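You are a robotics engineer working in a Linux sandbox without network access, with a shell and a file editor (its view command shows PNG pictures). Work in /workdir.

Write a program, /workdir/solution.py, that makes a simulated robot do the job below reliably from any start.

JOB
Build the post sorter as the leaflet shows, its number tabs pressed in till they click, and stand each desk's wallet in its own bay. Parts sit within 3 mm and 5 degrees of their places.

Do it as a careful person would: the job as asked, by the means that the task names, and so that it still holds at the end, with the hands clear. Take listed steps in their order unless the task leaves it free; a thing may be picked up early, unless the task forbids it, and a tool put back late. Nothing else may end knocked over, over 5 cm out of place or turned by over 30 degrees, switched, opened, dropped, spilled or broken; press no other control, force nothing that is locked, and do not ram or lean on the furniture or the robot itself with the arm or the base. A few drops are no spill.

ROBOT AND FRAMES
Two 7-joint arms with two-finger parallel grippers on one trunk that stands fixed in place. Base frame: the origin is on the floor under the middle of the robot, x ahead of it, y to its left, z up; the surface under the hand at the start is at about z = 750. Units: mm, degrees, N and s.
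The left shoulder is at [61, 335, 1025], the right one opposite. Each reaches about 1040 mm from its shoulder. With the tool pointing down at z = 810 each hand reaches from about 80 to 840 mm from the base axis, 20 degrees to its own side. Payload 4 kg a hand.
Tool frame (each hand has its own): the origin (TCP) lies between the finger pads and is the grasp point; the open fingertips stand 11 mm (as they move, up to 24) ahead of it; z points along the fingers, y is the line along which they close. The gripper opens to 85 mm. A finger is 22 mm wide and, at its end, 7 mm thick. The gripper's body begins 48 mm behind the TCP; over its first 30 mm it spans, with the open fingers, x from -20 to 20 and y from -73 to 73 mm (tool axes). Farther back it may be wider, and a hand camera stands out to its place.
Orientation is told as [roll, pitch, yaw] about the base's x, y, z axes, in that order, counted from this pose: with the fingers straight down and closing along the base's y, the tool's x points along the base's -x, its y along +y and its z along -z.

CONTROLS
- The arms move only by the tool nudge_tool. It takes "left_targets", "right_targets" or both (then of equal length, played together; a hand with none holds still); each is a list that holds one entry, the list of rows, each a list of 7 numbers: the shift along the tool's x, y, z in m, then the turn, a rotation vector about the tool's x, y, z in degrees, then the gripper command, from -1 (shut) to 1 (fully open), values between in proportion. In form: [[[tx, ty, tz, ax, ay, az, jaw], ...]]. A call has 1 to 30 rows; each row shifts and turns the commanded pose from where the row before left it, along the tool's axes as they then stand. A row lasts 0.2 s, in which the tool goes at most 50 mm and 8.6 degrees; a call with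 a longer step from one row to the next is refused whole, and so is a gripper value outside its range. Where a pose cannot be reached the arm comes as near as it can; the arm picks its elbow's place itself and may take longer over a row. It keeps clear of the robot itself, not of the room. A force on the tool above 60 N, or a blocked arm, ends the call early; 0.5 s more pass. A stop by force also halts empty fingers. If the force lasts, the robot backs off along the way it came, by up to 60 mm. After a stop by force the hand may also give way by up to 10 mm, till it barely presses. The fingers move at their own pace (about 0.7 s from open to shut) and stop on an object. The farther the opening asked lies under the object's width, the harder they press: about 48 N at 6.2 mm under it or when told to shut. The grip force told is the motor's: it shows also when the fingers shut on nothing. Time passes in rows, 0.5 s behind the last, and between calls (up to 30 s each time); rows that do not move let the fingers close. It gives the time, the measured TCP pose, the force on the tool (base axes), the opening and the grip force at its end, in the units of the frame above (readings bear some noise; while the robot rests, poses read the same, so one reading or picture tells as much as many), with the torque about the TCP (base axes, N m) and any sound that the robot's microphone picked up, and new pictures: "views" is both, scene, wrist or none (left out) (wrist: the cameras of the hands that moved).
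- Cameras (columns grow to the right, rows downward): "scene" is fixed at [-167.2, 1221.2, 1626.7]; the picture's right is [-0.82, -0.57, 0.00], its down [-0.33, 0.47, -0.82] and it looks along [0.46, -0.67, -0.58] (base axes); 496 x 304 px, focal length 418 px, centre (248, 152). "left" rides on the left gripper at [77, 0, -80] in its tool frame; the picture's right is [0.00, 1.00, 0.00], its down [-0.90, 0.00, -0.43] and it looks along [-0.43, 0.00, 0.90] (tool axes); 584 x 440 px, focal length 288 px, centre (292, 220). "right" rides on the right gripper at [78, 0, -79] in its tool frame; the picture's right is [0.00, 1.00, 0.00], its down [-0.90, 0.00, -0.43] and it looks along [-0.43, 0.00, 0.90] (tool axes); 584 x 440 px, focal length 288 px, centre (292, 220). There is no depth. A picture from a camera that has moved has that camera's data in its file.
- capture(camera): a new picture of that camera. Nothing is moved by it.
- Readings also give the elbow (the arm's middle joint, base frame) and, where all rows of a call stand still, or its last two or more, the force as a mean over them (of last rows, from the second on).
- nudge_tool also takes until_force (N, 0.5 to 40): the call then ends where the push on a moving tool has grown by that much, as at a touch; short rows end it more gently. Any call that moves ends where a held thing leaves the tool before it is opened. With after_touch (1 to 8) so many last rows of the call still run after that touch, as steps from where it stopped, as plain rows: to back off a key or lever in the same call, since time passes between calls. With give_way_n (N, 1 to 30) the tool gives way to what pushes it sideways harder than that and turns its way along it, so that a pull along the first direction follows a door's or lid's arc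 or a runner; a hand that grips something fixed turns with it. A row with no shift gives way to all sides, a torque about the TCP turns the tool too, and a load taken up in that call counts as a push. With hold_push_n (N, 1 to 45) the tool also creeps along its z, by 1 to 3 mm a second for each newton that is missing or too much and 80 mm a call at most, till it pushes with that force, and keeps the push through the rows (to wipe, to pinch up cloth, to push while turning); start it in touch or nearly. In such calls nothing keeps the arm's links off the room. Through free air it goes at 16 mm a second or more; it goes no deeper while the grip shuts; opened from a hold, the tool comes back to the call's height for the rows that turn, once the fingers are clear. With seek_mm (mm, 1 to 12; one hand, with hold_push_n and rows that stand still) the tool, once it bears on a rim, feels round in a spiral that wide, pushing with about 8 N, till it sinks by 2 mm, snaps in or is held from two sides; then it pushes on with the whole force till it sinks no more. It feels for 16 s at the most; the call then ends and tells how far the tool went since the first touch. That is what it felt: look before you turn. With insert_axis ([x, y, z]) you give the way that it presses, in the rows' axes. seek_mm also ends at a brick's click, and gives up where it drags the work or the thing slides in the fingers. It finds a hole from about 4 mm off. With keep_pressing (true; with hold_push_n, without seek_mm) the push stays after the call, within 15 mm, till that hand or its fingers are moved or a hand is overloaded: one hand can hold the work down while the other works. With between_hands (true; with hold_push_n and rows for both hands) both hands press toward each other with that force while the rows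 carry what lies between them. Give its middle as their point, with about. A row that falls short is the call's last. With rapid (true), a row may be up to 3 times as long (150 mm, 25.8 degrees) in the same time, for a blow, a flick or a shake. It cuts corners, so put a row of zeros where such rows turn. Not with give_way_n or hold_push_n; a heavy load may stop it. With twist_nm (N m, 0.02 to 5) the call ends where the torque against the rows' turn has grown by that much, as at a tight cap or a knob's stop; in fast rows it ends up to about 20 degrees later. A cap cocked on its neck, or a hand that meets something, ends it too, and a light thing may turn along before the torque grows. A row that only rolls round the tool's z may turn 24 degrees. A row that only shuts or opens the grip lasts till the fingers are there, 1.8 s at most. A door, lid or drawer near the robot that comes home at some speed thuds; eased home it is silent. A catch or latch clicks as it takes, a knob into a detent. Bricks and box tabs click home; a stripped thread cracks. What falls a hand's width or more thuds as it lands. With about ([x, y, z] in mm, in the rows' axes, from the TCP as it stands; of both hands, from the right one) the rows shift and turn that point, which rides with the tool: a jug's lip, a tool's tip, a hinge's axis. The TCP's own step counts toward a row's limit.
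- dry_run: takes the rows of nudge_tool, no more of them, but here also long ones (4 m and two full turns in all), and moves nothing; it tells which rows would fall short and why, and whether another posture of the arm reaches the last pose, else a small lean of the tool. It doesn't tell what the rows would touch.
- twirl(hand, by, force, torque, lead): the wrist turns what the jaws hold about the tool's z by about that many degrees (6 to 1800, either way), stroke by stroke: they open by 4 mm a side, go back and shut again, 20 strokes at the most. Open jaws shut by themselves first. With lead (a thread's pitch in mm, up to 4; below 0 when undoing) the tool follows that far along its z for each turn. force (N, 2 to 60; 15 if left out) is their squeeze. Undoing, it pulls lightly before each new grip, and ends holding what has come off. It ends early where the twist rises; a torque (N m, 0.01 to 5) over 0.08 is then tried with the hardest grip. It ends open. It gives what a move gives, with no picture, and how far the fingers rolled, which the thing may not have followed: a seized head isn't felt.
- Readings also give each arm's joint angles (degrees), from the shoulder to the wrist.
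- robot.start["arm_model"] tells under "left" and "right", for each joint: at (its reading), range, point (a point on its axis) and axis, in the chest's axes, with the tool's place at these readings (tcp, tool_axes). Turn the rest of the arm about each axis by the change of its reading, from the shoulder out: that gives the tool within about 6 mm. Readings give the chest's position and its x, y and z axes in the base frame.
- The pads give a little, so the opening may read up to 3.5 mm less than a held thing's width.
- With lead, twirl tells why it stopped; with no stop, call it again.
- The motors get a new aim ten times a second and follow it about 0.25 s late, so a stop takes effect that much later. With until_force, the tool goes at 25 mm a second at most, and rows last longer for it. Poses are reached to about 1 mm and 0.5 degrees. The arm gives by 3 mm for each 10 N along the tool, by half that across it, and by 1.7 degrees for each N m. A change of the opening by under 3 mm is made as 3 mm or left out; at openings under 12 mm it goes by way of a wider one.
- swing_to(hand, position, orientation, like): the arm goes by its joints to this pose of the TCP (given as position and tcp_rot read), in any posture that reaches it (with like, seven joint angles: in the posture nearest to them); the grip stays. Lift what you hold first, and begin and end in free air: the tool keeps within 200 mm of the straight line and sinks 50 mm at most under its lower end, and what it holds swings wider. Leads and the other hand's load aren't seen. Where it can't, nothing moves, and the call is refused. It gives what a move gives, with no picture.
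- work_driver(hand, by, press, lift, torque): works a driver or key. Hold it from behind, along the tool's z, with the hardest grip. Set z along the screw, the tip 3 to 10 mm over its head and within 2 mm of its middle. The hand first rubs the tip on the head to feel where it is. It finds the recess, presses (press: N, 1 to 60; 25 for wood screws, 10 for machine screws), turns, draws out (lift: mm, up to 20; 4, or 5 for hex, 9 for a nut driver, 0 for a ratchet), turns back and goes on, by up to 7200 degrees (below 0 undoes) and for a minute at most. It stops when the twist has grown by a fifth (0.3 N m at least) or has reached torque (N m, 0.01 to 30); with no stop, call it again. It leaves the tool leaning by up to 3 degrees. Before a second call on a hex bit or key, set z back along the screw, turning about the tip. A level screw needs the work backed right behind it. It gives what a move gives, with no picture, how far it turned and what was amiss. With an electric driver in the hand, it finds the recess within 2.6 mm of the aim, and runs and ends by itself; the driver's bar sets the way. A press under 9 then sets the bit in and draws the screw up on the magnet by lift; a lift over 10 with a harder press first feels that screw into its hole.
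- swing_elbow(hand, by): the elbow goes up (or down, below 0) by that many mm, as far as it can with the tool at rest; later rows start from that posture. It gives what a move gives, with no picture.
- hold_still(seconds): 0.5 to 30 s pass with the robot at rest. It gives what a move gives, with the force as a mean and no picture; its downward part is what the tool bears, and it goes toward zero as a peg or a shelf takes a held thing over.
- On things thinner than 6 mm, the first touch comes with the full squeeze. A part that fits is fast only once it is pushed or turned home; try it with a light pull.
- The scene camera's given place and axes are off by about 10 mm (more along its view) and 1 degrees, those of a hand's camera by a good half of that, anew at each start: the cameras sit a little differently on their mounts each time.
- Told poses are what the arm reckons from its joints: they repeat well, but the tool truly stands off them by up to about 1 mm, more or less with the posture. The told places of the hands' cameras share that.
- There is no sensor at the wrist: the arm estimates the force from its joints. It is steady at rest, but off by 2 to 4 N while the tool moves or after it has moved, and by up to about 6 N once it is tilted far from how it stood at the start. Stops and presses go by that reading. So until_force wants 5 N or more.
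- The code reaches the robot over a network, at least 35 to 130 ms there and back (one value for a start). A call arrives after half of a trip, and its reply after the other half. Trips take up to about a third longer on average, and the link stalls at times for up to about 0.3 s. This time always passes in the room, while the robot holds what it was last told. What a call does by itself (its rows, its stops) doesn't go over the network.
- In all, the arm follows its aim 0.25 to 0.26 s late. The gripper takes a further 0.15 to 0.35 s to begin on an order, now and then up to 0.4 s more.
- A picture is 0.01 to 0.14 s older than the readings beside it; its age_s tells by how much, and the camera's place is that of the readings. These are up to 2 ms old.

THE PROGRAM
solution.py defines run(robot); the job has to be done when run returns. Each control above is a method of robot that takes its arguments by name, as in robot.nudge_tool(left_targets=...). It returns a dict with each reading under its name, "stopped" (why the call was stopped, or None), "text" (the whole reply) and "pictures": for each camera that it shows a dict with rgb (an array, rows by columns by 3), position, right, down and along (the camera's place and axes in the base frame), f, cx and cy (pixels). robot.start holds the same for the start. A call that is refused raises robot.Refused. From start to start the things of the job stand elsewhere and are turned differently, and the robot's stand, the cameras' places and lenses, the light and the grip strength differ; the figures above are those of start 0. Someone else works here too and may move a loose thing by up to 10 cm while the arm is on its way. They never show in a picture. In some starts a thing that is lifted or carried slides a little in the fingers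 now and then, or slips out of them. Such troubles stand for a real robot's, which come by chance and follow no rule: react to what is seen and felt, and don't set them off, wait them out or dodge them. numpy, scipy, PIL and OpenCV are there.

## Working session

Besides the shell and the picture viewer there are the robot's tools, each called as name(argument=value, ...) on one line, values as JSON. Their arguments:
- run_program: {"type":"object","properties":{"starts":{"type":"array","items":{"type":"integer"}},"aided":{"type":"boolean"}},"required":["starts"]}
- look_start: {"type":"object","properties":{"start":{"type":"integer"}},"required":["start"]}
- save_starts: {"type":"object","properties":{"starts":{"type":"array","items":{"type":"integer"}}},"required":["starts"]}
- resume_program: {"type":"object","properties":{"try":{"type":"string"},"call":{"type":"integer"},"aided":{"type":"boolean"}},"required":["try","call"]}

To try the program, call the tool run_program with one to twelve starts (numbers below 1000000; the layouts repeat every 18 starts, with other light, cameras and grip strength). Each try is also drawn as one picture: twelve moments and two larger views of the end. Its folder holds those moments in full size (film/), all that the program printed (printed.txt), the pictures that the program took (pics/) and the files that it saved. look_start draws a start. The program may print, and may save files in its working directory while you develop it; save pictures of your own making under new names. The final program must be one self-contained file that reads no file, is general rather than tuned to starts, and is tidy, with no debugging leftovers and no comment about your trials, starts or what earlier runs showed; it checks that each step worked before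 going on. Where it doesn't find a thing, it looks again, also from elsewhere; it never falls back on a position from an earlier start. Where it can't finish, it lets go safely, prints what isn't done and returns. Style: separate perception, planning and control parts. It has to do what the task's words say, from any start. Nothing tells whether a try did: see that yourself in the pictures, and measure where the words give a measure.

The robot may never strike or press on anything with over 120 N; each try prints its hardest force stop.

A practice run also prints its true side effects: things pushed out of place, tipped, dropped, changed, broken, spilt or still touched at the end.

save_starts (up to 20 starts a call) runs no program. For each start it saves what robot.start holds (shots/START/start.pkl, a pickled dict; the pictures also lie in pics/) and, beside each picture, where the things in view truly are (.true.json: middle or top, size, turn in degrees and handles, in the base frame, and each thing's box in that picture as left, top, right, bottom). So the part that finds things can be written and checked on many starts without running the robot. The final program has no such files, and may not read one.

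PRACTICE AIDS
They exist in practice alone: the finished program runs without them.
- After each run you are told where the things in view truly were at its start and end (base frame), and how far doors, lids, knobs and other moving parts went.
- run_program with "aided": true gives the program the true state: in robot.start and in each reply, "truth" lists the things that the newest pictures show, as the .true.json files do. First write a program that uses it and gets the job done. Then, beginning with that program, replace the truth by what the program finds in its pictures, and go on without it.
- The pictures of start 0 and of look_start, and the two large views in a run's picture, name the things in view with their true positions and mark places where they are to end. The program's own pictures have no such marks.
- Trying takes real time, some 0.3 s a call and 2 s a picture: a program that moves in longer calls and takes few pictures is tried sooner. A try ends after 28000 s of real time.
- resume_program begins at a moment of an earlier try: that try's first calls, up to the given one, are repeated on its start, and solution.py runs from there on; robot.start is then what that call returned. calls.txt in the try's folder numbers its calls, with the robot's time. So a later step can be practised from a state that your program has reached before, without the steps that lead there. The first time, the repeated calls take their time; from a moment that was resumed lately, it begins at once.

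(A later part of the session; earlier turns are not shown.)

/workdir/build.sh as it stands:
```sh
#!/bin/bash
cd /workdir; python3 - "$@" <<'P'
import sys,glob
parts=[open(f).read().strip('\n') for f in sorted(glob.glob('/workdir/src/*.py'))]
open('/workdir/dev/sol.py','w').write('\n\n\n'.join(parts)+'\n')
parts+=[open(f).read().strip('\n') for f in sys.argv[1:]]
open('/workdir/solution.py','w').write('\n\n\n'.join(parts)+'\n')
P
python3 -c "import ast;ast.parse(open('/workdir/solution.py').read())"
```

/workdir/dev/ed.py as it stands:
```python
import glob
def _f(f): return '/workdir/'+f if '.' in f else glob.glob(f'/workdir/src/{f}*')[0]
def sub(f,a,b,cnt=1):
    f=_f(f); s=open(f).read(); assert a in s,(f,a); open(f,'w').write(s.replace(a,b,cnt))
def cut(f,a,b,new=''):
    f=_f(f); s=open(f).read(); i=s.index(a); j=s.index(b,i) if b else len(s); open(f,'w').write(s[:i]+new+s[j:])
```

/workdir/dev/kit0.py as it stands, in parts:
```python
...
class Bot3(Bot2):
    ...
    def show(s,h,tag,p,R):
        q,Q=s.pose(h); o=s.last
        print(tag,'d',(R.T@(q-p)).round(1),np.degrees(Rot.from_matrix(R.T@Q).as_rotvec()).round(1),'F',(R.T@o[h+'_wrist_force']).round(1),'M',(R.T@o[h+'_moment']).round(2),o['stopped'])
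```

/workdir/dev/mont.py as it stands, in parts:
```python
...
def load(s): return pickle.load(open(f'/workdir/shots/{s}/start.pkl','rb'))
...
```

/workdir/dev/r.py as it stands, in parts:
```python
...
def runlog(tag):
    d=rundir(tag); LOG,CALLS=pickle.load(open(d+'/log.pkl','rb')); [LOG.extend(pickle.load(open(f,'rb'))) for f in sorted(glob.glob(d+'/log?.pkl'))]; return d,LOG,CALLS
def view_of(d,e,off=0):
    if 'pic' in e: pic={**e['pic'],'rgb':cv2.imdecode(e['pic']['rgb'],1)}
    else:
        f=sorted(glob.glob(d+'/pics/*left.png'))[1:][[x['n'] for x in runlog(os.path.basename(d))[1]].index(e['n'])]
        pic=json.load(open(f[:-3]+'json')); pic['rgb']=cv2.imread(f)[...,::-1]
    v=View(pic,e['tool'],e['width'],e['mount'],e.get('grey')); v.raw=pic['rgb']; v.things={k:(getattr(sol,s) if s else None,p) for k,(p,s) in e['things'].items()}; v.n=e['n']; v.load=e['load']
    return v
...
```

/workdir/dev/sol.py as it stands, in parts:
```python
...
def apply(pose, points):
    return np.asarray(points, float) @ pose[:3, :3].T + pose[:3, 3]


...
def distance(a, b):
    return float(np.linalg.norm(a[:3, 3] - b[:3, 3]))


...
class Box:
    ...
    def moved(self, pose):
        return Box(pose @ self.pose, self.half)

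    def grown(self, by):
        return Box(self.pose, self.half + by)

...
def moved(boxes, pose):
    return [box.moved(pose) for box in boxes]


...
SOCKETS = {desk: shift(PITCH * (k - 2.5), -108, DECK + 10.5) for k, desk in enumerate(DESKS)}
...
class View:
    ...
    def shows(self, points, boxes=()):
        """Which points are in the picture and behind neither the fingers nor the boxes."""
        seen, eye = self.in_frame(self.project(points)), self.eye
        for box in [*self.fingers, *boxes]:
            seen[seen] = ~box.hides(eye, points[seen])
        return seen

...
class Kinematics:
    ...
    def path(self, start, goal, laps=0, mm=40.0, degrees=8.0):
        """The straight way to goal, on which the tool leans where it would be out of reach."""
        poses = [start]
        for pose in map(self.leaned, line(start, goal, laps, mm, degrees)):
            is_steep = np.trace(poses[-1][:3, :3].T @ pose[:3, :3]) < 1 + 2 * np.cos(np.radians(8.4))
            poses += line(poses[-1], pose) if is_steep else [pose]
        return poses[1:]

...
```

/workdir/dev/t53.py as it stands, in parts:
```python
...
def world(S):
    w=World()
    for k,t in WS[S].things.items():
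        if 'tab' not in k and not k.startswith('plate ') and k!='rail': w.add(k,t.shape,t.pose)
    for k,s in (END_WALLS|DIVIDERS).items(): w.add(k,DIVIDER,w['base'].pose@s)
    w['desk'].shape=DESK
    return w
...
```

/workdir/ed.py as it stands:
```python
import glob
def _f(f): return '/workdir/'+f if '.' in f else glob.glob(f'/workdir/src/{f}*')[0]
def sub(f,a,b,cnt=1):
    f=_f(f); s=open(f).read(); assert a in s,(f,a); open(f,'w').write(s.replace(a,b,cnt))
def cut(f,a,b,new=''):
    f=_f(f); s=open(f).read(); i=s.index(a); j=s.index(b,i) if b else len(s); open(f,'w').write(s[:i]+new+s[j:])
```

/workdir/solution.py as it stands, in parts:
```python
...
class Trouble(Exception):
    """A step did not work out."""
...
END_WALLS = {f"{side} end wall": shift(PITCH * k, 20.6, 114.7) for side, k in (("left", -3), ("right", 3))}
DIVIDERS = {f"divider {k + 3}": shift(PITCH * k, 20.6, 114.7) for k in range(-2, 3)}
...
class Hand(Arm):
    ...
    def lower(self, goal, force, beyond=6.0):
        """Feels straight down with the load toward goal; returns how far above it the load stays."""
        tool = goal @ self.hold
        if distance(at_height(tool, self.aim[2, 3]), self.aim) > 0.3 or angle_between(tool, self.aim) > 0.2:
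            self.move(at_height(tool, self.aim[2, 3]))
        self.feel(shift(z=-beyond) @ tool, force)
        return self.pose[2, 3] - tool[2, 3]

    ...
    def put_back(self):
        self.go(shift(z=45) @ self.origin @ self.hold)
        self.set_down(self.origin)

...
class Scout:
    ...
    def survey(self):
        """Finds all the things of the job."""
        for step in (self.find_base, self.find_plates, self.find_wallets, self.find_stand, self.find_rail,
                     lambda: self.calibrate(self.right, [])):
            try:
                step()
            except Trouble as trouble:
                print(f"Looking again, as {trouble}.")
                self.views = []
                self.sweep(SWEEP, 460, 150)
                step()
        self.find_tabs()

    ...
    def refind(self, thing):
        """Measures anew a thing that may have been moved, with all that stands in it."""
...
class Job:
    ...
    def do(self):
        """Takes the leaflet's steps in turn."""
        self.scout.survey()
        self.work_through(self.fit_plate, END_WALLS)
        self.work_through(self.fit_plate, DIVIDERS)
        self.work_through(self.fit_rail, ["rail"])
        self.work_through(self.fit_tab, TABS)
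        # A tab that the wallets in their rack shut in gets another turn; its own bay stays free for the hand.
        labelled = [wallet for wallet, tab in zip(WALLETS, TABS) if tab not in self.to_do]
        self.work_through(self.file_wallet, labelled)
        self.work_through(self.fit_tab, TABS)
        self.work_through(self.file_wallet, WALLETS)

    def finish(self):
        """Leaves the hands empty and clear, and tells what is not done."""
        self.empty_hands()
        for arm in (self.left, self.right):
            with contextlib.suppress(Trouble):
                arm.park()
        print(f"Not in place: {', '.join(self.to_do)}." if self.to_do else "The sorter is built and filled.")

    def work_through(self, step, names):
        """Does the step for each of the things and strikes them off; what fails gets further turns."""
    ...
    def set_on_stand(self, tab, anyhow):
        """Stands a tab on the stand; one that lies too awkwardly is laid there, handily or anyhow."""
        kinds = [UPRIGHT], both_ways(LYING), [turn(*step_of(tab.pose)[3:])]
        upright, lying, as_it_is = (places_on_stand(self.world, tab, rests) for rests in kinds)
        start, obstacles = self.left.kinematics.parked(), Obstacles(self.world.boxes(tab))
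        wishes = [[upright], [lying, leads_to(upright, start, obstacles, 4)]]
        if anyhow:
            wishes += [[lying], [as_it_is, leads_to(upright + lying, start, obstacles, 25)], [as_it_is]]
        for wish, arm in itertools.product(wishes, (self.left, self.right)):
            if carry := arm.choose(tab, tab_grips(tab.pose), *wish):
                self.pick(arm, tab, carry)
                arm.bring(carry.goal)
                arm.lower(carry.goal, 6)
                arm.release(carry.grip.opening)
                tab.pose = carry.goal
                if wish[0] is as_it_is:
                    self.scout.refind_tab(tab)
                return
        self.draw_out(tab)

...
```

```bash
cd /workdir && cat > /tmp/e11.py <<'P'
from ed import *
sub('50','''        self.work_through(self.fit_plate, END_WALLS)
        self.work_through(self.fit_plate, DIVIDERS)
        self.work_through(self.fit_rail, ["rail"])
''','''        frame = (self.fit_plate, END_WALLS), (self.fit_plate, DIVIDERS), (self.fit_rail, ["rail"])
        for step, names in frame:
            self.work_through(step, names)
            if self.to_do[0] in names:
                raise Trouble(f"the next step needs the {self.to_do[0]} in its place")
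''')
sub('50','''                arm.lower(carry.goal, 6)
''','''                if arm.lower(carry.goal, 6) < -4.5:  # nothing bears the tab
                    arm.put_back()
                    return self.scout.refind(self.world["stand"])
''')
sub('50','''    except Trouble as trouble:
        print(f"Stopped, as {trouble}.")
    finally:
        job.finish()
''','''    except Exception as trouble:  # whatever it is, the hands must still let go and draw back
        print(f"Stopped: {trouble}")
    job.finish()
''')
P
PYTHONPATH=/workdir:$PYTHONPATH python3 /tmp/e11.py && ./build.sh && awk 'length>110 {print FILENAME": "FNR": "length}' src/*.py; tail -30 solution.py; sed -n 325,335p runs/029_start58/calls.txt | cut -c1-200; ls runs/029_start58/pics | wc -l
```

```text
                if arm.lower(carry.goal, 6) < -4.5:  # nothing bears the tab
                    arm.put_back()
                    return self.scout.refind(self.world["stand"])
                arm.release(carry.grip.opening)
                tab.pose = carry.goal
                if wish[0] is as_it_is:
                    self.scout.refind_tab(tab)
                return
        self.draw_out(tab)

    def draw_out(self, tab):
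        """Slides a tab out of a corner that is too tight for the open fingers."""
        for arm in (self.right, self.left):
            if drag := plan_drag(arm.kinematics.parked(), tab, self.world):
                arm.park()
                arm.set_fingers(0)
                arm.go(shift(z=HOVER) @ drag[0])
                self.scout.check_unmoved(arm.look(), tab)
                arm.drag(tab, *drag)
                return self.scout.refind_tab(tab)
        raise Trouble(f"there is no way to take the {tab.name}")


def run(robot):
    job = Job(robot)
    try:
        job.do()
    except Exception as trouble:  # whatever it is, the hands must still let go and draw back
        print(f"Stopped: {trouble}")
    job.finish()
325 618.7 s nudge_tool
326 619.8 s nudge_tool
327 620.9 s nudge_tool
328 622.3 s nudge_tool
329 623.0 s nudge_tool
330 624.8 s nudge_tool
331 627.0 s nudge_tool
332 627.7 s nudge_tool
333 628.4 s nudge_tool
334 629.2 s nudge_tool
335 629.9 s nudge_tool
196
```

```bash
cd /workdir && ls runs/029_start58/pics | tail -4; python3 -c "
import cv2; print(cv2.imread('runs/029_start58/film/'+sorted(__import__('os').listdir('runs/029_start58/film'))[-1]).shape)"; cat runs/029_start58/pics/$(ls runs/029_start58/pics | grep json | tail -1) | head -c 600; cat > dev/t72.py <<'P'
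from r import *
import re
ims=[]
for d in sorted(glob.glob('/workdir/runs/%s_*'%sys.argv[1])):
    _,LOG,_=runlog(os.path.basename(d)); best=None
    for e in LOG[-22:]:
        v=view_of(d,e); B=[b.grown(-.3) for k,(s,p) in v.things.items() for b in moved(s.boxes,p)]
        P=np.array([apply(v.things['base'][1]@s,(0,0,11)) for s in SOCKETS.values()])
        if distance(v.things['purple tab'][1],v.things['base'][1]@SOCKETS['purple'])>5: continue
        k=v.shows(P,B).sum()
        if best is None or k>=best[0]: best=k,v,P
    k,v,P=best; im=cv2.resize(v.raw[...,::-1],None,fx=.66,fy=.66,interpolation=cv2.INTER_AREA); cv2.putText(im,d[-7:]+' %d'%k,(4,18),0,.6,(0,255,0),2); ims.append(im)
show(ims,4)
P
cd dev; python3 t72.py 029 2>&1 | head
```

```text
714_left.json
714_left.png
722_left.json
722_left.png
(400, 640, 3)
{"position": [733.5, 380.2, 1033.9], "right": [0.9993, 0.0389, 0.0003], "down": [0.0382, -0.9838, 0.1753], "along": [0.007, -0.1751, -0.9845], "f": 287.9, "cx": 292.0, "cy": 220.0, "age_s": 0.029}
```

View /workdir/v/a.png

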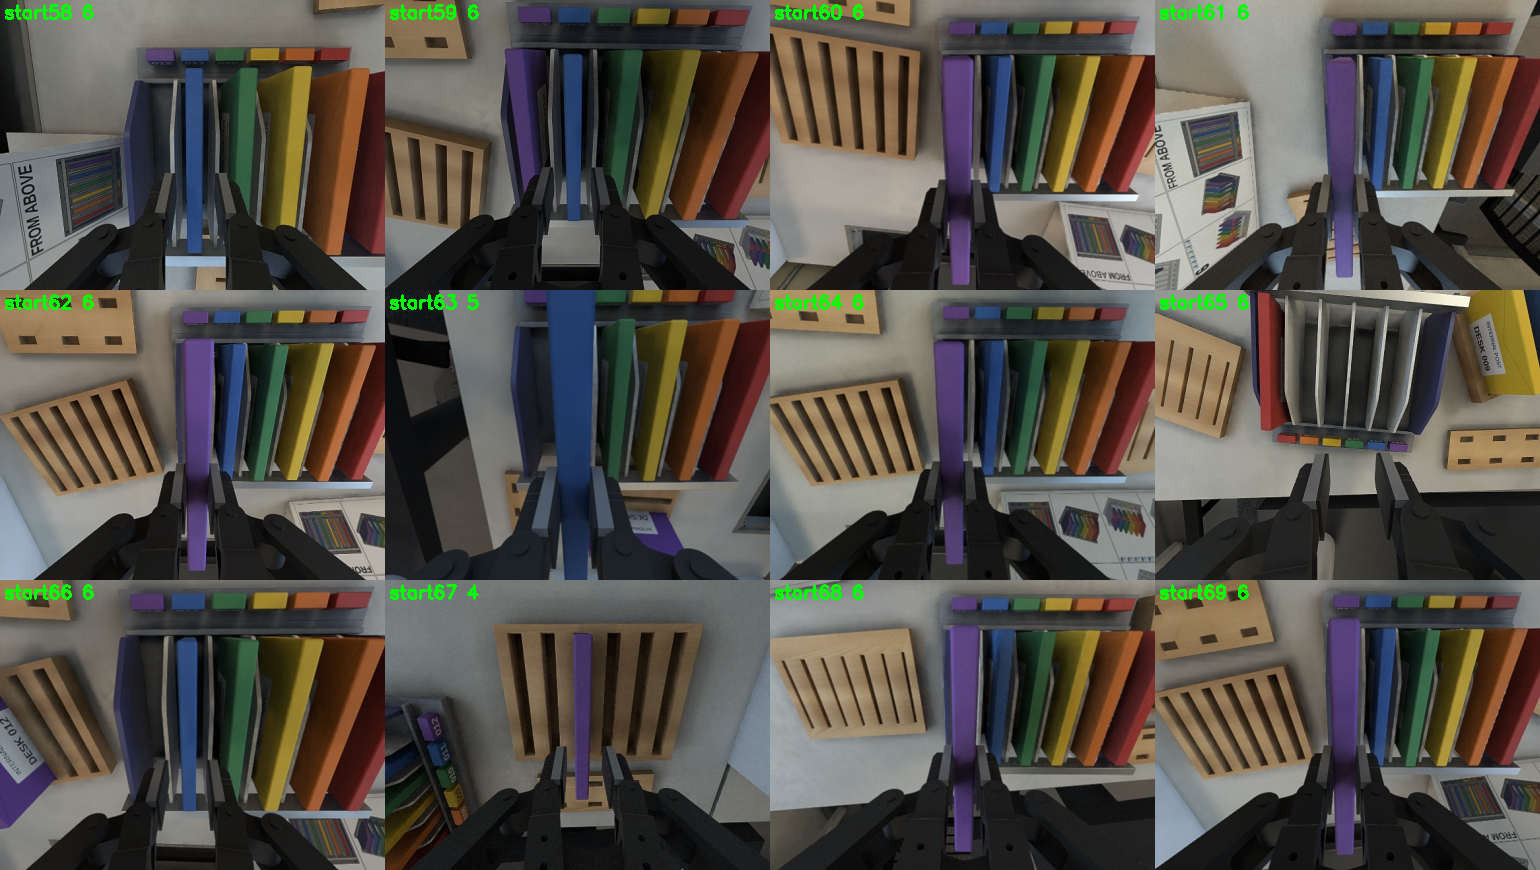

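```bash
cd /workdir && ./build.sh && python3 -c "
import sys; sys.path.insert(0,'/workdir')
import solution; print('ok')" && grep -nE "pickle|open\(|trace|truth|dev/" solution.py | head; rm -rf src_030; cp -r src src_030; md5sum solution.py
```

```text
ok
895:            is_steep = np.trace(poses[-1][:3, :3].T @ pose[:3, :3]) < 1 + 2 * np.cos(np.radians(8.4))
b42bd0d76ce4fd6586bc6677e048e945  solution.py
```

run_program(starts=[70,71,72,73,74,75,76,77,78,79,80,81])

```text
start 70: the program ran to its end; ended at 1081 s after 652 calls; force stops 0; side effects: none; picture: runs/030_start70/film.png
truly, at the start (base frame, mm): sorter base middle [578.0, 289.0, 766.0], turned -175.0 degrees; bay divider middle [616.0, 683.0, 809.0], turned -87.0 degrees; end wall middle [618.0, 650.0, 809.0], turned -87.0 degrees; bay divider middle [619.0, 617.0, 809.0], turned -87.0 degrees; bay divider middle [621.0, 584.0, 809.0], turned -87.0 degrees; end wall middle [623.0, 551.0, 809.0], turned -87.0 degrees; bay divider middle [624.0, 518.0, 809.0], turned -87.0 degrees; bay divider middle [626.0, 485.0, 809.0], turned -87.0 degrees; comb rail middle [486.0, 635.0, 763.0], turned -85.0 degrees; red post wallet middle [693.0, -59.0, 811.0], turned -94.0 degrees; orange post wallet middle [688.0, -135.0, 811.0], turned -94.0 degrees; yellow post wallet middle [701.0, 54.0, 811.0], turned -94.0 degrees; green post wallet middle [690.0, -97.0, 811.0], turned -94.0 degrees; blue post wallet middle [698.0, 16.0, 811.0], turned -94.0 degrees; purple post wallet middle [696.0, -21.0, 811.0], turned -94.0 degrees; red number tab middle [348.0, 187.0, 757.0], turned 132.0 degrees
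truly, at the end (base frame, mm): sorter base middle [578.0, 289.0, 766.0], turned -175.0 degrees; bay divider middle [664.0, 275.0, 811.0], turned -175.0 degrees; bay divider middle [538.0, 264.0, 811.0], turned -175.0 degrees; bay divider middle [622.0, 272.0, 811.0], turned -175.0 degrees; end wall middle [454.0, 257.0, 811.0], turned -175.0 degrees; bay divider middle [580.0, 268.0, 811.0], turned -175.0 degrees; bay divider middle [496.0, 261.0, 811.0], turned -175.0 degrees; comb rail middle [587.0, 186.0, 862.0], turned 5.0 degrees; red post wallet middle [684.0, 290.0, 827.0], turned -175.0 degrees; orange post wallet middle [642.0, 288.0, 827.0], turned -175.0 degrees; yellow post wallet middle [599.0, 285.0, 827.0], turned -175.0 degrees; green post wallet middle [558.0, 279.0, 827.0], turned -175.0 degrees; blue post wallet middle [516.0, 275.0, 827.0], turned -175.0 degrees; purple post wallet middle [474.0, 272.0, 827.0], turned -175.0 degrees; orange number tab middle [631.0, 402.0, 777.0], turned 5.0 degrees; yellow number tab middle [589.0, 398.0, 777.0], turned 5.0 degrees
left end wall: swing_to was refused: it found no way there; nothing moved
The sorter is built and filled.

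start 71: the program ran to its end; ended at 1034 s after 619 calls; force stops 0; side effects: none; picture: runs/030_start71/film.png
truly, at the start (base frame, mm): sorter base middle [580.0, 255.0, 766.0], turned 11.0 degrees; bay divider middle [574.0, 669.0, 809.0], turned -72.0 degrees; end wall middle [584.0, 638.0, 809.0], turned -72.0 degrees; bay divider middle [595.0, 606.0, 809.0], turned -72.0 degrees; bay divider middle [605.0, 575.0, 809.0], turned -72.0 degrees; end wall middle [615.0, 544.0, 809.0], turned -72.0 degrees; bay divider middle [625.0, 512.0, 809.0], turned -72.0 degrees; bay divider middle [636.0, 481.0, 809.0], turned -72.0 degrees; comb rail middle [405.0, 541.0, 763.0], turned 84.0 degrees; red post wallet middle [672.0, -58.0, 811.0], turned -99.0 degrees; orange post wallet middle [661.0, -133.0, 811.0], turned -99.0 degrees; yellow post wallet middle [690.0, 55.0, 811.0], turned -99.0 degrees; green post wallet middle [667.0, -95.0, 811.0], turned -99.0 degrees; blue post wallet middle [684.0, 17.0, 811.0], turned -99.0 degrees; purple post wallet middle [678.0, -20.0, 811.0], turned -99.0 degrees; red number tab middle [366.0, -100.0, 757.0], turned -117.0 degrees
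truly, at the end (base frame, mm): sorter base middle [580.0, 255.0, 766.0], turned 11.0 degrees; bay divider middle [494.0, 259.0, 811.0], turned 11.0 degrees; end wall middle [453.0, 250.0, 811.0], turned 11.0 degrees; bay divider middle [576.0, 275.0, 811.0], turned 11.0 degrees; bay divider middle [535.0, 267.0, 811.0], turned 11.0 degrees; end wall middle [700.0, 300.0, 811.0], turned 11.0 degrees; bay divider middle [617.0, 283.0, 811.0], turned 11.0 degrees; bay divider middle [659.0, 291.0, 811.0], turned 11.0 degrees; comb rail middle [560.0, 356.0, 862.0], turned 11.0 degrees; red post wallet middle [477.0, 240.0, 827.0], turned -169.0 degrees; orange post wallet middle [518.0, 247.0, 827.0], turned -169.0 degrees; yellow post wallet middle [559.0, 256.0, 827.0], turned -169.0 degrees; green post wallet middle [600.0, 264.0, 827.0], turned -169.0 degrees; blue post wallet middle [640.0, 274.0, 827.0], turned -169.0 degrees; purple post wallet middle [682.0, 281.0, 827.0], turned -169.0 degrees; red number tab middle [498.0, 128.0, 777.0], turned 11.0 degrees
The sorter is built and filled.

start 72: the program ran to its end; ended at 1226 s after 694 calls; force stops 1, the hardest at 60 N; side effects: none; picture: runs/030_start72/film.png
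truly, at the start (base frame, mm): sorter base middle [463.0, 272.0, 766.0], turned -96.0 degrees; bay divider middle [543.0, 659.0, 809.0], turned -109.0 degrees; end wall middle [532.0, 628.0, 809.0], turned -109.0 degrees; bay divider middle [521.0, 597.0, 809.0], turned -109.0 degrees; bay divider middle [510.0, 566.0, 809.0], turned -109.0 degrees; end wall middle [500.0, 534.0, 809.0], turned -109.0 degrees; bay divider middle [489.0, 503.0, 809.0], turned -109.0 degrees; bay divider middle [478.0, 472.0, 809.0], turned -109.0 degrees; comb rail middle [305.0, 543.0, 763.0], turned -91.0 degrees; red post wallet middle [518.0, -39.0, 811.0], turned -93.0 degrees; orange post wallet middle [514.0, -115.0, 811.0], turned -93.0 degrees; yellow post wallet middle [525.0, 75.0, 811.0], turned -93.0 degrees; green post wallet middle [516.0, -77.0, 811.0], turned -93.0 degrees; blue post wallet middle [522.0, 37.0, 811.0], turned -93.0 degrees; purple post wallet middle [520.0, -1.0, 811.0], turned -93.0 degrees; red number tab middle [435.0, -204.0, 757.0], turned -156.0 degrees
truly, at the end (base frame, mm): sorter base middle [463.0, 272.0, 766.0], turned -96.0 degrees; bay divider middle [492.0, 353.0, 811.0], turned -96.0 degrees; end wall middle [471.0, 144.0, 811.0], turned -96.0 degrees; bay divider middle [488.0, 311.0, 811.0], turned -96.0 degrees; bay divider middle [475.0, 186.0, 811.0], turned -96.0 degrees; end wall middle [497.0, 395.0, 811.0], turned -96.0 degrees; bay divider middle [484.0, 269.0, 811.0], turned -96.0 degrees; bay divider middle [479.0, 228.0, 811.0], turned -96.0 degrees; comb rail middle [566.0, 261.0, 862.0], turned -96.0 degrees; red post wallet middle [481.0, 375.0, 827.0], turned -96.0 degrees; orange post wallet middle [476.0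, 333.0, 827.0], turned -96.0 degrees; yellow post wallet middle [474.0, 291.0, 827.0], turned -96.0 degrees; green post wallet middle [468.0, 251.0, 827.0], turned -96.0 degrees; blue post wallet middle [463.0, 208.0, 827.0], turned -96.0 degrees; purple post wallet middle [459.0, 167.0, 827.0], turned -96.0 degrees; red number tab middle [366.0, 387.0, 777.0], turned 84.0 degrees
red tab: the fingers did not shut on the red tab
orange tab: the orange tab is not where it was
The sorter is built and filled.

start 73: the program ran to its end; ended at 1158 s after 650 calls; force stops 0; side effects: none; picture: runs/030_start73/film.png
truly, at the start (base frame, mm): sorter base middle [590.0, 360.0, 766.0], turned -86.0 degrees; bay divider middle [590.0, 787.0, 809.0], turned -111.0 degrees; end wall middle [578.0, 756.0, 809.0], turned -111.0 degrees; bay divider middle [566.0, 726.0, 809.0], turned -111.0 degrees; bay divider middle [554.0, 695.0, 809.0], turned -111.0 degrees; end wall middle [542.0, 664.0, 809.0], turned -111.0 degrees; bay divider middle [530.0, 634.0, 809.0], turned -111.0 degrees; bay divider middle [518.0, 603.0, 809.0], turned -111.0 degrees; comb rail middle [351.0, 635.0, 763.0], turned -97.0 degrees; red post wallet middle [611.0, 56.0, 811.0], turned -88.0 degrees; orange post wallet middle [613.0, -20.0, 811.0], turned -88.0 degrees; yellow post wallet middle [608.0, 170.0, 811.0], turned -88.0 degrees; green post wallet middle [612.0, 18.0, 811.0], turned -88.0 degrees; blue post wallet middle [609.0, 132.0, 811.0], turned -88.0 degrees; purple post wallet middle [610.0, 94.0, 811.0], turned -88.0 degrees; red number tab middle [381.0, 16.0, 757.0], turned -95.0 degrees
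truly, at the end (base frame, mm): sorter base middle [591.0, 360.0, 766.0], turned -86.0 degrees; bay divider middle [605.0, 445.0, 811.0], turned -86.0 degrees; end wall middle [602.0, 487.0, 811.0], turned -86.0 degrees; bay divider middle [611.0, 361.0, 811.0], turned -86.0 degrees; end wall middle [621.0, 236.0, 811.0], turned -86.0 degrees; bay divider middle [617.0, 278.0, 811.0], turned -86.0 degrees; bay divider middle [614.0, 320.0, 811.0], turned -86.0 degrees; comb rail middle [694.0, 368.0, 862.0], turned -86.0 degrees; red post wallet middle [589.0, 465.0, 827.0], turned -86.0 degrees; orange post wallet middle [593.0, 423.0, 827.0], turned -86.0 degrees; yellow post wallet middle [596.0, 381.0, 827.0], turned -86.0 degrees; green post wallet middle [599.0, 340.0, 827.0], turned -86.0 degrees; blue post wallet middle [602.0, 297.0, 827.0], turned -86.0 degrees; purple post wallet middle [606.0, 256.0, 827.0], turned -86.0 degrees; red number tab middle [475.0, 457.0, 777.0], turned -86.0 degrees; orange number tab middle [478.0, 415.0, 777.0], turned -86.0 degrees
The sorter is built and filled.

start 74: the program ran to its end; ended at 1119 s after 647 calls; force stops 0; side effects: none; picture: runs/030_start74/film.png
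truly, at the start (base frame, mm): sorter base middle [415.0, 464.0, 766.0], turned -87.0 degrees; bay divider middle [383.0, 908.0, 809.0], turned -85.0 degrees; end wall middle [385.0, 875.0, 809.0], turned -85.0 degrees; bay divider middle [388.0, 842.0, 809.0], turned -85.0 degrees; bay divider middle [391.0, 809.0, 809.0], turned -85.0 degrees; end wall middle [393.0, 776.0, 809.0], turned -85.0 degrees; bay divider middle [396.0, 743.0, 809.0], turned -85.0 degrees; bay divider middle [399.0, 710.0, 809.0], turned -85.0 degrees; comb rail middle [224.0, 741.0, 763.0], turned 94.0 degrees; red post wallet middle [519.0, 150.0, 811.0], turned -79.0 degrees; orange post wallet middle [534.0, 76.0, 811.0], turned -79.0 degrees; yellow post wallet middle [497.0, 262.0, 811.0], turned -79.0 degrees; green post wallet middle [526.0, 113.0, 811.0], turned -79.0 degrees; blue post wallet middle [504.0, 225.0, 811.0], turned -79.0 degrees; purple post wallet middle [512.0, 188.0, 811.0], turned -79.0 degrees; red number tab middle [493.0, -2.0, 757.0], turned -146.0 degrees
truly, at the end (base frame, mm): sorter base middle [415.0, 464.0, 766.0], turned -87.0 degrees; end wall middle [442.0, 339.0, 811.0], turned -87.0 degrees; bay divider middle [434.0, 507.0, 811.0], turned -87.0 degrees; bay divider middle [436.0, 465.0, 811.0], turned -87.0 degrees; end wall middle [430.0, 590.0, 811.0], turned -87.0 degrees; bay divider middle [438.0, 423.0, 811.0], turned -87.0 degrees; bay divider middle [440.0, 381.0, 811.0], turned -87.0 degrees; comb rail middle [519.0, 469.0, 862.0], turned 93.0 degrees; red post wallet middle [416.0, 569.0, 827.0], turned -87.0 degrees; orange post wallet middle [419.0, 527.0, 827.0], turned -87.0 degrees; yellow post wallet middle [421.0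, 486.0, 827.0], turned -87.0 degrees; green post wallet middle [423.0, 443.0, 827.0], turned -87.0 degrees; blue post wallet middle [426.0, 402.0, 827.0], turned -87.0 degrees; purple post wallet middle [428.0, 360.0, 827.0], turned -87.0 degrees; red number tab middle [303.0, 563.0, 777.0], turned 93.0 degrees; orange number tab middle [305.0, 521.0, 777.0], turned -87.0 degrees
The sorter is built and filled.

start 75: the program ran to its end; ended at 1551 s after 842 calls; force stops 0; side effects: none; picture: runs/030_start75/film.png
truly, at the start (base frame, mm): sorter base middle [531.0, 320.0, 766.0], turned -84.0 degrees; bay divider middle [529.0, 760.0, 809.0], turned -67.0 degrees; end wall middle [542.0, 730.0, 809.0], turned -67.0 degrees; bay divider middle [555.0, 700.0, 809.0], turned -67.0 degrees; bay divider middle [568.0, 669.0, 809.0], turned -67.0 degrees; end wall middle [581.0, 639.0, 809.0], turned -67.0 degrees; bay divider middle [594.0, 609.0, 809.0], turned -67.0 degrees; bay divider middle [607.0, 579.0, 809.0], turned -67.0 degrees; comb rail middle [393.0, 644.0, 763.0], turned 91.0 degrees; red post wallet middle [622.0, 22.0, 811.0], turned -91.0 degrees; orange post wallet middle [620.0, -54.0, 811.0], turned -91.0 degrees; yellow post wallet middle [624.0, 136.0, 811.0], turned -91.0 degrees; green post wallet middle [621.0, -16.0, 811.0], turned -91.0 degrees; blue post wallet middle [623.0, 98.0, 811.0], turned -91.0 degrees; purple post wallet middle [622.0, 60.0, 811.0], turned -91.0 degrees; red number tab middle [328.0, 167.0, 757.0], turned 128.0 degrees
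truly, at the end (base frame, mm): sorter base middle [531.0, 320.0, 766.0], turned -84.0 degrees; bay divider middle [543.0, 405.0, 811.0], turned -84.0 degrees; end wall middle [539.0, 447.0, 811.0], turned -84.0 degrees; bay divider middle [548.0, 364.0, 811.0], turned -84.0 degrees; bay divider middle [552.0, 322.0, 811.0], turned -84.0 degrees; end wall middle [565.0, 196.0, 811.0], turned -84.0 degrees; bay divider middle [556.0, 280.0, 811.0], turned -84.0 degrees; bay divider middle [561.0, 238.0, 811.0], turned -84.0 degrees; comb rail middle [634.0, 331.0, 862.0], turned 96.0 degrees; red post wallet middle [526.0, 425.0, 827.0], turned -84.0 degrees; orange post wallet middle [531.0, 383.0, 827.0], turned -84.0 degrees; yellow post wallet middle [536.0, 342.0, 827.0], turned -84.0 degrees; green post wallet middle [540.0, 300.0, 827.0], turned -84.0 degrees; blue post wallet middle [544.0, 258.0, 827.0], turned -84.0 degrees; purple post wallet middle [547.0, 215.0, 827.0], turned -85.0 degrees; red number tab middle [413.0, 413.0, 777.0], turned 96.0 degrees
rail: the rail slipped out of the fingers
orange tab: there is no way to take the orange tab
orange tab: there is no way to take the orange tab
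orange tab: there is no way to take the orange tab
purple tab: the purple tab slipped out of the fingers
orange tab: the orange tab slipped out of the fingers
The sorter is built and filled.

start 76: the program ran to its end; ended at 1069 s after 627 calls; force stops 0; side effects: none; picture: runs/030_start76/film.png
truly, at the start (base frame, mm): sorter base middle [629.0, 326.0, 766.0], turned 2.0 degrees; bay divider middle [602.0, 695.0, 809.0], turned -92.0 degrees; end wall middle [602.0, 662.0, 809.0], turned -92.0 degrees; bay divider middle [601.0, 629.0, 809.0], turned -92.0 degrees; bay divider middle [600.0, 596.0, 809.0], turned -92.0 degrees; end wall middle [599.0, 563.0, 809.0], turned -92.0 degrees; bay divider middle [598.0, 530.0, 809.0], turned -92.0 degrees; bay divider middle [597.0, 497.0, 809.0], turned -92.0 degrees; comb rail middle [406.0, 594.0, 763.0], turned -90.0 degrees; red post wallet middle [707.0, -43.0, 811.0], turned -92.0 degrees; orange post wallet middle [705.0, -119.0, 811.0], turned -92.0 degrees; yellow post wallet middle [712.0, 70.0, 811.0], turned -92.0 degrees; green post wallet middle [706.0, -81.0, 811.0], turned -92.0 degrees; blue post wallet middle [710.0, 32.0, 811.0], turned -92.0 degrees; purple post wallet middle [709.0, -6.0, 811.0], turned -92.0 degrees; red number tab middle [510.0, -101.0, 757.0], turned -166.0 degrees
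truly, at the end (base frame, mm): sorter base middle [629.0, 325.0, 766.0], turned 2.0 degrees; bay divider middle [544.0, 343.0, 811.0], turned 2.0 degrees; end wall middle [502.0, 342.0, 811.0], turned 2.0 degrees; bay divider middle [628.0, 346.0, 811.0], turned 2.0 degrees; bay divider middle [586.0, 344.0, 811.0], turned 2.0 degrees; end wall middle [754.0, 350.0, 811.0], turned 2.0 degrees; bay divider middle [670.0, 347.0, 811.0], turned 2.0 degrees; bay divider middle [712.0, 349.0, 811.0], turned 2.0 degrees; comb rail middle [626.0, 428.0, 862.0], turned -178.0 degrees; red post wallet middle [524.0, 327.0, 827.0], turned 2.0 degrees; orange post wallet middle [567.0, 329.0, 827.0], turned 2.0 degrees; yellow post wallet middle [609.0, 330.0, 827.0], turned -178.0 degrees; green post wallet middle [651.0, 333.0, 827.0], turned -178.0 degrees; blue post wallet middle [693.0, 333.0, 827.0], turned -178.0 degrees; purple post wallet middle [734.0, 336.0, 827.0], turned 2.0 degrees; red number tab middle [528.0, 214.0, 777.0], turned 2.0 degrees
The sorter is built and filled.

start 77: the program ran to its end; ended at 1047 s after 624 calls; force stops 0; side effects: none; picture: runs/030_start77/film.png
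truly, at the start (base frame, mm): sorter base middle [481.0, 229.0, 766.0], turned -95.0 degrees; bay divider middle [561.0, 635.0, 809.0], turned -84.0 degrees; end wall middle [564.0, 602.0, 809.0], turned -84.0 degrees; bay divider middle [568.0, 569.0, 809.0], turned -84.0 degrees; bay divider middle [571.0, 536.0, 809.0], turned -84.0 degrees; end wall middle [575.0, 503.0, 809.0], turned -84.0 degrees; bay divider middle [578.0, 470.0, 809.0], turned -84.0 degrees; bay divider middle [581.0, 438.0, 809.0], turned -84.0 degrees; comb rail middle [392.0, 570.0, 763.0], turned -82.0 degrees; red post wallet middle [565.0, -133.0, 811.0], turned -111.0 degrees; orange post wallet middle [538.0, -204.0, 811.0], turned -111.0 degrees; yellow post wallet middle [605.0, -26.0, 811.0], turned -111.0 degrees; green post wallet middle [551.0, -168.0, 811.0], turned -111.0 degrees; blue post wallet middle [592.0, -62.0, 811.0], turned -111.0 degrees; purple post wallet middle [578.0, -97.0, 811.0], turned -111.0 degrees; red number tab middle [274.0, -48.0, 757.0], turned -61.0 degrees
truly, at the end (base frame, mm): sorter base middle [481.0, 229.0, 766.0], turned -95.0 degrees; bay divider middle [509.0, 311.0, 811.0], turned -95.0 degrees; end wall middle [512.0, 353.0, 811.0], turned -95.0 degrees; bay divider middle [505.0, 269.0, 811.0], turned -95.0 degrees; bay divider middle [502.0, 227.0, 811.0], turned -95.0 degrees; end wall middle [491.0, 102.0, 811.0], turned -95.0 degrees; bay divider middle [498.0, 185.0, 811.0], turned -95.0 degrees; bay divider middle [494.0, 144.0, 811.0], turned -95.0 degrees; comb rail middle [584.0, 220.0, 862.0], turned -95.0 degrees; red post wallet middle [496.0, 334.0, 827.0], turned -95.0 degrees; orange post wallet middle [494.0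, 291.0, 827.0], turned -95.0 degrees; yellow post wallet middle [489.0, 250.0, 827.0], turned -95.0 degrees; green post wallet middle [487.0, 207.0, 827.0], turned -95.0 degrees; blue post wallet middle [484.0, 165.0, 827.0], turned -95.0 degrees; purple post wallet middle [478.0, 123.0, 827.0], turned -95.0 degrees; red number tab middle [382.0, 342.0, 777.0], turned -95.0 degrees
The sorter is built and filled.

start 78: the program ran to its end; ended at 1287 s after 697 calls; force stops 0; side effects: none; picture: runs/030_start78/film.png
truly, at the start (base frame, mm): sorter base middle [457.0, 282.0, 766.0], turned -79.0 degrees; bay divider middle [462.0, 734.0, 809.0], turned -91.0 degrees; end wall middle [461.0, 701.0, 809.0], turned -91.0 degrees; bay divider middle [461.0, 668.0, 809.0], turned -91.0 degrees; bay divider middle [460.0, 635.0, 809.0], turned -91.0 degrees; end wall middle [459.0, 602.0, 809.0], turned -91.0 degrees; bay divider middle [458.0, 569.0, 809.0], turned -91.0 degrees; bay divider middle [457.0, 536.0, 809.0], turned -91.0 degrees; comb rail middle [283.0, 623.0, 763.0], turned -99.0 degrees; red post wallet middle [507.0, -29.0, 811.0], turned -88.0 degrees; orange post wallet middle [510.0, -105.0, 811.0], turned -88.0 degrees; yellow post wallet middle [502.0, 85.0, 811.0], turned -88.0 degrees; green post wallet middle [508.0, -67.0, 811.0], turned -88.0 degrees; blue post wallet middle [504.0, 47.0, 811.0], turned -88.0 degrees; purple post wallet middle [505.0, 9.0, 811.0], turned -88.0 degrees; red number tab middle [281.0, 145.0, 757.0], turned -132.0 degrees
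truly, at the end (base frame, mm): sorter base middle [456.0, 282.0, 766.0], turned -79.0 degrees; end wall middle [452.0, 410.0, 811.0], turned -79.0 degrees; bay divider middle [477.0, 286.0, 811.0], turned -79.0 degrees; bay divider middle [469.0, 327.0, 811.0], turned -79.0 degrees; end wall middle [502.0, 163.0, 811.0], turned -79.0 degrees; bay divider middle [485.0, 245.0, 811.0], turned -79.0 degrees; bay divider middle [493.0, 204.0, 811.0], turned -79.0 degrees; comb rail middle [558.0, 302.0, 862.0], turned -79.0 degrees; red post wallet middle [443.0, 386.0, 827.0], turned -79.0 degrees; orange post wallet middle [452.0, 345.0, 827.0], turned -79.0 degrees; yellow post wallet middle [459.0, 304.0, 827.0], turned -78.0 degrees; green post wallet middle [468.0, 262.0, 827.0], turned -79.0 degrees; blue post wallet middle [476.0, 221.0, 827.0], turned -79.0 degrees; purple post wallet middle [484.0, 181.0, 827.0], turned -79.0 degrees; red number tab middle [330.0, 364.0, 777.0], turned -78.0 degrees; orange number tab middle [338.0, 322.0, 777.0], turned -79.0 degrees
blue tab: the fingertips did not come down on the blue tab
red wallet: the red wallet slipped out of the fingers
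The sorter is built and filled.

start 79: the program ran to its end; ended at 1202 s after 682 calls; force stops 0; side effects: none; picture: runs/030_start79/film.png
truly, at the start (base frame, mm): sorter base middle [465.0, 349.0, 766.0], turned 9.0 degrees; bay divider middle [506.0, 755.0, 809.0], turned -68.0 degrees; end wall middle [518.0, 724.0, 809.0], turned -68.0 degrees; bay divider middle [530.0, 694.0, 809.0], turned -68.0 degrees; bay divider middle [543.0, 663.0, 809.0], turned -68.0 degrees; end wall middle [555.0, 632.0, 809.0], turned -68.0 degrees; bay divider middle [567.0, 602.0, 809.0], turned -68.0 degrees; bay divider middle [580.0, 571.0, 809.0], turned -68.0 degrees; comb rail middle [359.0, 660.0, 763.0], turned -94.0 degrees; red post wallet middle [675.0, 32.0, 811.0], turned -90.0 degrees; orange post wallet middle [675.0, -44.0, 811.0], turned -90.0 degrees; yellow post wallet middle [674.0, 146.0, 811.0], turned -90.0 degrees; green post wallet middle [675.0, -6.0, 811.0], turned -90.0 degrees; blue post wallet middle [674.0, 108.0, 811.0], turned -90.0 degrees; purple post wallet middle [674.0, 70.0, 811.0], turned -90.0 degrees; red number tab middle [404.0, -110.0, 757.0], turned -148.0 degrees
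truly, at the end (base frame, mm): sorter base middle [465.0, 349.0, 766.0], turned 9.0 degrees; bay divider middle [378.0, 357.0, 811.0], turned 9.0 degrees; end wall middle [337.0, 350.0, 811.0], turned 9.0 degrees; bay divider middle [420.0, 363.0, 811.0], turned 9.0 degrees; bay divider middle [461.0, 370.0, 811.0], turned 9.0 degrees; end wall middle [586.0, 389.0, 811.0], turned 9.0 degrees; bay divider middle [503.0, 376.0, 811.0], turned 9.0 degrees; bay divider middle [544.0, 383.0, 811.0], turned 9.0 degrees; comb rail middle [449.0, 452.0, 862.0], turned -171.0 degrees; red post wallet middle [361.0, 341.0, 827.0], turned -171.0 degrees; orange post wallet middle [404.0, 344.0, 827.0], turned 9.0 degrees; yellow post wallet middle [444.0, 354.0, 827.0], turned -171.0 degrees; green post wallet middle [486.0, 360.0, 827.0], turned 9.0 degrees; blue post wallet middle [526.0, 367.0, 827.0], turned -171.0 degrees; purple post wallet middle [568.0, 373.0, 827.0], turned -171.0 degrees; orange number tab middle [419.0, 233.0, 777.0], turned 9.0 degrees
yellow tab: the fingers did not shut on the yellow tab
purple tab: the purple tab slipped out of the fingers
The sorter is built and filled.

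start 80: the program ran to its end; ended at 994 s after 595 calls; force stops 0; side effects: none; picture: runs/030_start80/film.png
truly, at the start (base frame, mm): sorter base middle [471.0, 239.0, 766.0], turned -90.0 degrees; bay divider middle [517.0, 649.0, 809.0], turned -94.0 degrees; end wall middle [514.0, 616.0, 809.0], turned -94.0 degrees; bay divider middle [511.0, 583.0, 809.0], turned -94.0 degrees; bay divider middle [509.0, 550.0, 809.0], turned -94.0 degrees; end wall middle [506.0, 518.0, 809.0], turned -94.0 degrees; bay divider middle [504.0, 485.0, 809.0], turned -94.0 degrees; bay divider middle [501.0, 452.0, 809.0], turned -94.0 degrees; comb rail middle [350.0, 541.0, 763.0], turned -81.0 degrees; red post wallet middle [567.0, -84.0, 811.0], turned -76.0 degrees; orange post wallet middle [585.0, -158.0, 811.0], turned -76.0 degrees; yellow post wallet middle [539.0, 26.0, 811.0], turned -76.0 degrees; green post wallet middle [576.0, -121.0, 811.0], turned -76.0 degrees; blue post wallet middle [548.0, -11.0, 811.0], turned -76.0 degrees; purple post wallet middle [557.0, -48.0, 811.0], turned -76.0 degrees; red number tab middle [307.0, 154.0, 757.0], turned 161.0 degrees
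truly, at the end (base frame, mm): sorter base middle [471.0, 239.0, 766.0], turned -90.0 degrees; bay divider middle [492.0, 323.0, 811.0], turned -90.0 degrees; end wall middle [493.0, 365.0, 811.0], turned -90.0 degrees; bay divider middle [492.0, 281.0, 811.0], turned -90.0 degrees; bay divider middle [492.0, 197.0, 811.0], turned -90.0 degrees; end wall middle [491.0, 113.0, 811.0], turned -90.0 degrees; bay divider middle [492.0, 239.0, 811.0], turned -90.0 degrees; bay divider middle [491.0, 155.0, 811.0], turned -90.0 degrees; comb rail middle [574.0, 239.0, 862.0], turned -90.0 degrees; red post wallet middle [477.0, 344.0, 827.0], turned -90.0 degrees; orange post wallet middle [478.0, 302.0, 827.0], turned -90.0 degrees; yellow post wallet middle [479.0, 261.0, 827.0], turned -90.0 degrees; green post wallet middle [477.0, 219.0, 827.0], turned -90.0 degrees; blue post wallet middle [478.0, 176.0, 827.0], turned -90.0 degrees; purple post wallet middle [478.0, 135.0, 827.0], turned -90.0 degrees; red number tab middle [364.0, 345.0, 777.0], turned 90.0 degrees
The sorter is built and filled.

start 81: the program ran to its end; ended at 1340 s after 767 calls; force stops 0; side effects: none; picture: runs/030_start81/film.png
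truly, at the start (base frame, mm): sorter base middle [562.0, 339.0, 766.0], turned -171.0 degrees; bay divider middle [501.0, 741.0, 809.0], turned -62.0 degrees; end wall middle [516.0, 711.0, 809.0], turned -62.0 degrees; bay divider middle [531.0, 682.0, 809.0], turned -62.0 degrees; bay divider middle [547.0, 653.0, 809.0], turned -62.0 degrees; end wall middle [562.0, 624.0, 809.0], turned -62.0 degrees; bay divider middle [578.0, 595.0, 809.0], turned -62.0 degrees; bay divider middle [593.0, 566.0, 809.0], turned -62.0 degrees; comb rail middle [330.0, 618.0, 763.0], turned 106.0 degrees; red post wallet middle [642.0, 55.0, 811.0], turned -86.0 degrees; orange post wallet middle [647.0, -21.0, 811.0], turned -86.0 degrees; yellow post wallet middle [633.0, 169.0, 811.0], turned -86.0 degrees; green post wallet middle [644.0, 17.0, 811.0], turned -86.0 degrees; blue post wallet middle [636.0, 131.0, 811.0], turned -86.0 degrees; purple post wallet middle [639.0, 93.0, 811.0], turned -86.0 degrees; red number tab middle [718.0, -95.0, 757.0], turned 132.0 degrees
truly, at the end (base frame, mm): sorter base middle [562.0, 339.0, 766.0], turned -171.0 degrees; bay divider middle [648.0, 333.0, 811.0], turned -171.0 degrees; end wall middle [689.0, 340.0, 811.0], turned -171.0 degrees; bay divider middle [607.0, 326.0, 811.0], turned -171.0 degrees; bay divider middle [565.0, 319.0, 811.0], turned -171.0 degrees; end wall middle [441.0, 299.0, 811.0], turned -171.0 degrees; bay divider middle [524.0, 312.0, 811.0], turned -171.0 degrees; bay divider middle [482.0, 306.0, 811.0], turned -171.0 degrees; comb rail middle [579.0, 238.0, 862.0], turned -171.0 degrees; red post wallet middle [666.0, 350.0, 827.0], turned -171.0 degrees; orange post wallet middle [625.0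, 344.0, 827.0], turned -171.0 degrees; yellow post wallet middle [583.0, 337.0, 827.0], turned -171.0 degrees; green post wallet middle [541.0, 331.0, 827.0], turned -171.0 degrees; blue post wallet middle [501.0, 323.0, 827.0], turned -171.0 degrees; purple post wallet middle [459.0, 316.0, 827.0], turned -171.0 degrees; red number tab middle [648.0, 463.0, 777.0], turned -171.0 degrees
divider 4: the divider 4 slipped out of the fingers
red tab: there is no way to take the red tab
red tab: there is no way to take the red tab
red tab: there is no way to take the red tab
The sorter is built and filled.
```

```bash
cd /workdir; grep -vE "^[0-9]+ [0-9.]+ s (nudge_tool|capture|swing_to)$" runs/030_start72/calls.txt | head; grep -vE "^[0-9]+ [0-9.]+ s (nudge_tool|capture|swing_to)$" runs/030_start70/calls.txt | head; grep swing runs/030_start70/calls.txt | head -8; python3 - <<'P'
import glob,json
for f in sorted(glob.glob('/workdir/runs/030_start72/pics/*.json')):
    if 'true' in f: continue
    j=json.load(open(f)); print(f.split('/')[-1][:-5],[round(x) for x in j['position']],end='; ')
P
```

```text
1 7.5 s swing_to
50 105.5 s swing_to
65 151.7 s swing_to
651 1081.2 s swing_to
000_left [384, 428, 1170]; 000_right [298, 1, 1106]; 000_scene [63, 877, 1597]; 007_left [389, 640, 1249]; 010_left [558, 638, 1249]; 014_left [548, 318, 1249]; 017_left [608, 10, 1249]; 021_left [398, -109, 1249]; 024_left [390, 228, 1248]; 028_left [467, 267, 1116]; 032_left [465, 219, 1065]; 035_left [506, 267, 1005]; 039_left [468, 318, 1066]; 042_left [468, 268, 1036]; 046_left [510, 565, 1119]; 050_left [518, -21, 1120]; 054_left [329, -27, 1120]; 058_left [213, -252, 1120]; 062_left [308, 543, 1145]; 068_right [466, 222, 1069]; 071_right [504, 272, 1011]; 075_right [463, 323, 1070]; 078_right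 [463, 273, 1040]; 086_left [570, 509, 983]; 094_left [572, 387, 966]; 101_left [573, 386, 978]; 106_left [603, 602, 983]; 114_left [547, 136, 966]; 121_left [547, 136, 979]; 128_left [614, 634, 983]; 136_left [568, 344, 966]; 141_left [568, 344, 978]; 147_left [592, 571, 983]; 155_left [564, 302, 966]; 160_left [564, 302, 978]; 165_left [560, 479, 983]; 173_left [558, 261, 968]; 180_left [558, 260, 979]; 185_left [549, 447, 983]; 193_left [555, 219, 966]; 199_left [554, 219, 979]; 204_left [581, 541, 983]; 212_left [550, 179, 966]; 218_left [550, 177, 979]; 223_left [418, 540, 1006]; 227_left [189, 545, 1004]; 233_left [307, 640, 912]; 241_left [578, 357, 995]; 247_left [577, 356, 1010]; 254_left [395, -115, 890]; 266_right [434, -199, 1036]; 270_right [572, -117, 938]; 275_right [407, -117, 937]; 280_right [545, -262, 997]; 288_left [495, -115, 921]; 303_left [265, -93, 843]; 318_left [408, -1, 934]; 325_left [358, 311, 909]; 345_left [359, 313, 929]; 351_left [295, -117, 890]; 365_left [323, -114, 843]; 368_left [332, 4, 1034]; 371_left [379, 86, 949]; 376_left [240, 5, 950]; 380_left [379, -78, 950]; 384_left [333, -8, 949]; 399_left [271, 49, 933]; 407_left [370, 421, 909]; 423_left [371, 420, 929]; 431_left [298, -135, 890]; 444_left [266, -92, 843]; 459_left [408, -1, 934]; 466_left [349, 228, 908]; 473_left [349, 229, 929]; 483_right [272, 107, 939]; 500_left [396, -27, 935]; 508_left [344, 187, 908]; 520_left [345, 187, 929]; 526_left [317, -18, 834]; 540_left [396, -37, 934]; 547_left [340, 144, 907]; 566_left [341, 145, 929]; 574_right [508, -116, 926]; 582_right [478, -196, 1035]; 586_right [532, -114, 938]; 590_right [402, -150, 938]; 595_right [582, -252, 997]; 602_left [497, -200, 935]; 615_left [327, -5, 949]; 629_left [270, 49, 934]; 637_left [354, 254,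 909]; 646_left [355, 254, 929]; 650_left [594, -44, 1004]; 657_left [557, 366, 1084]; 664_left [556, 366, 1021]; 667_left [590, -121, 1005]; 674_left [553, 324, 1083]; 680_left [552, 324, 1020]; 683_left [600, 70, 1005]; 690_left [548, 283, 1084]; 696_left [548, 282, 1021]; 699_left [592, -82, 1004]; 706_left [542, 239, 1082]; 712_left [543, 241, 1020]; 716_left [599, 31, 1004]; 723_left [538, 198, 1084]; 729_left [538, 200, 1021]; 732_left [596, -7, 1004]; 739_left [534, 157, 1083]; 746_left [534, 157, 1020]; 
```

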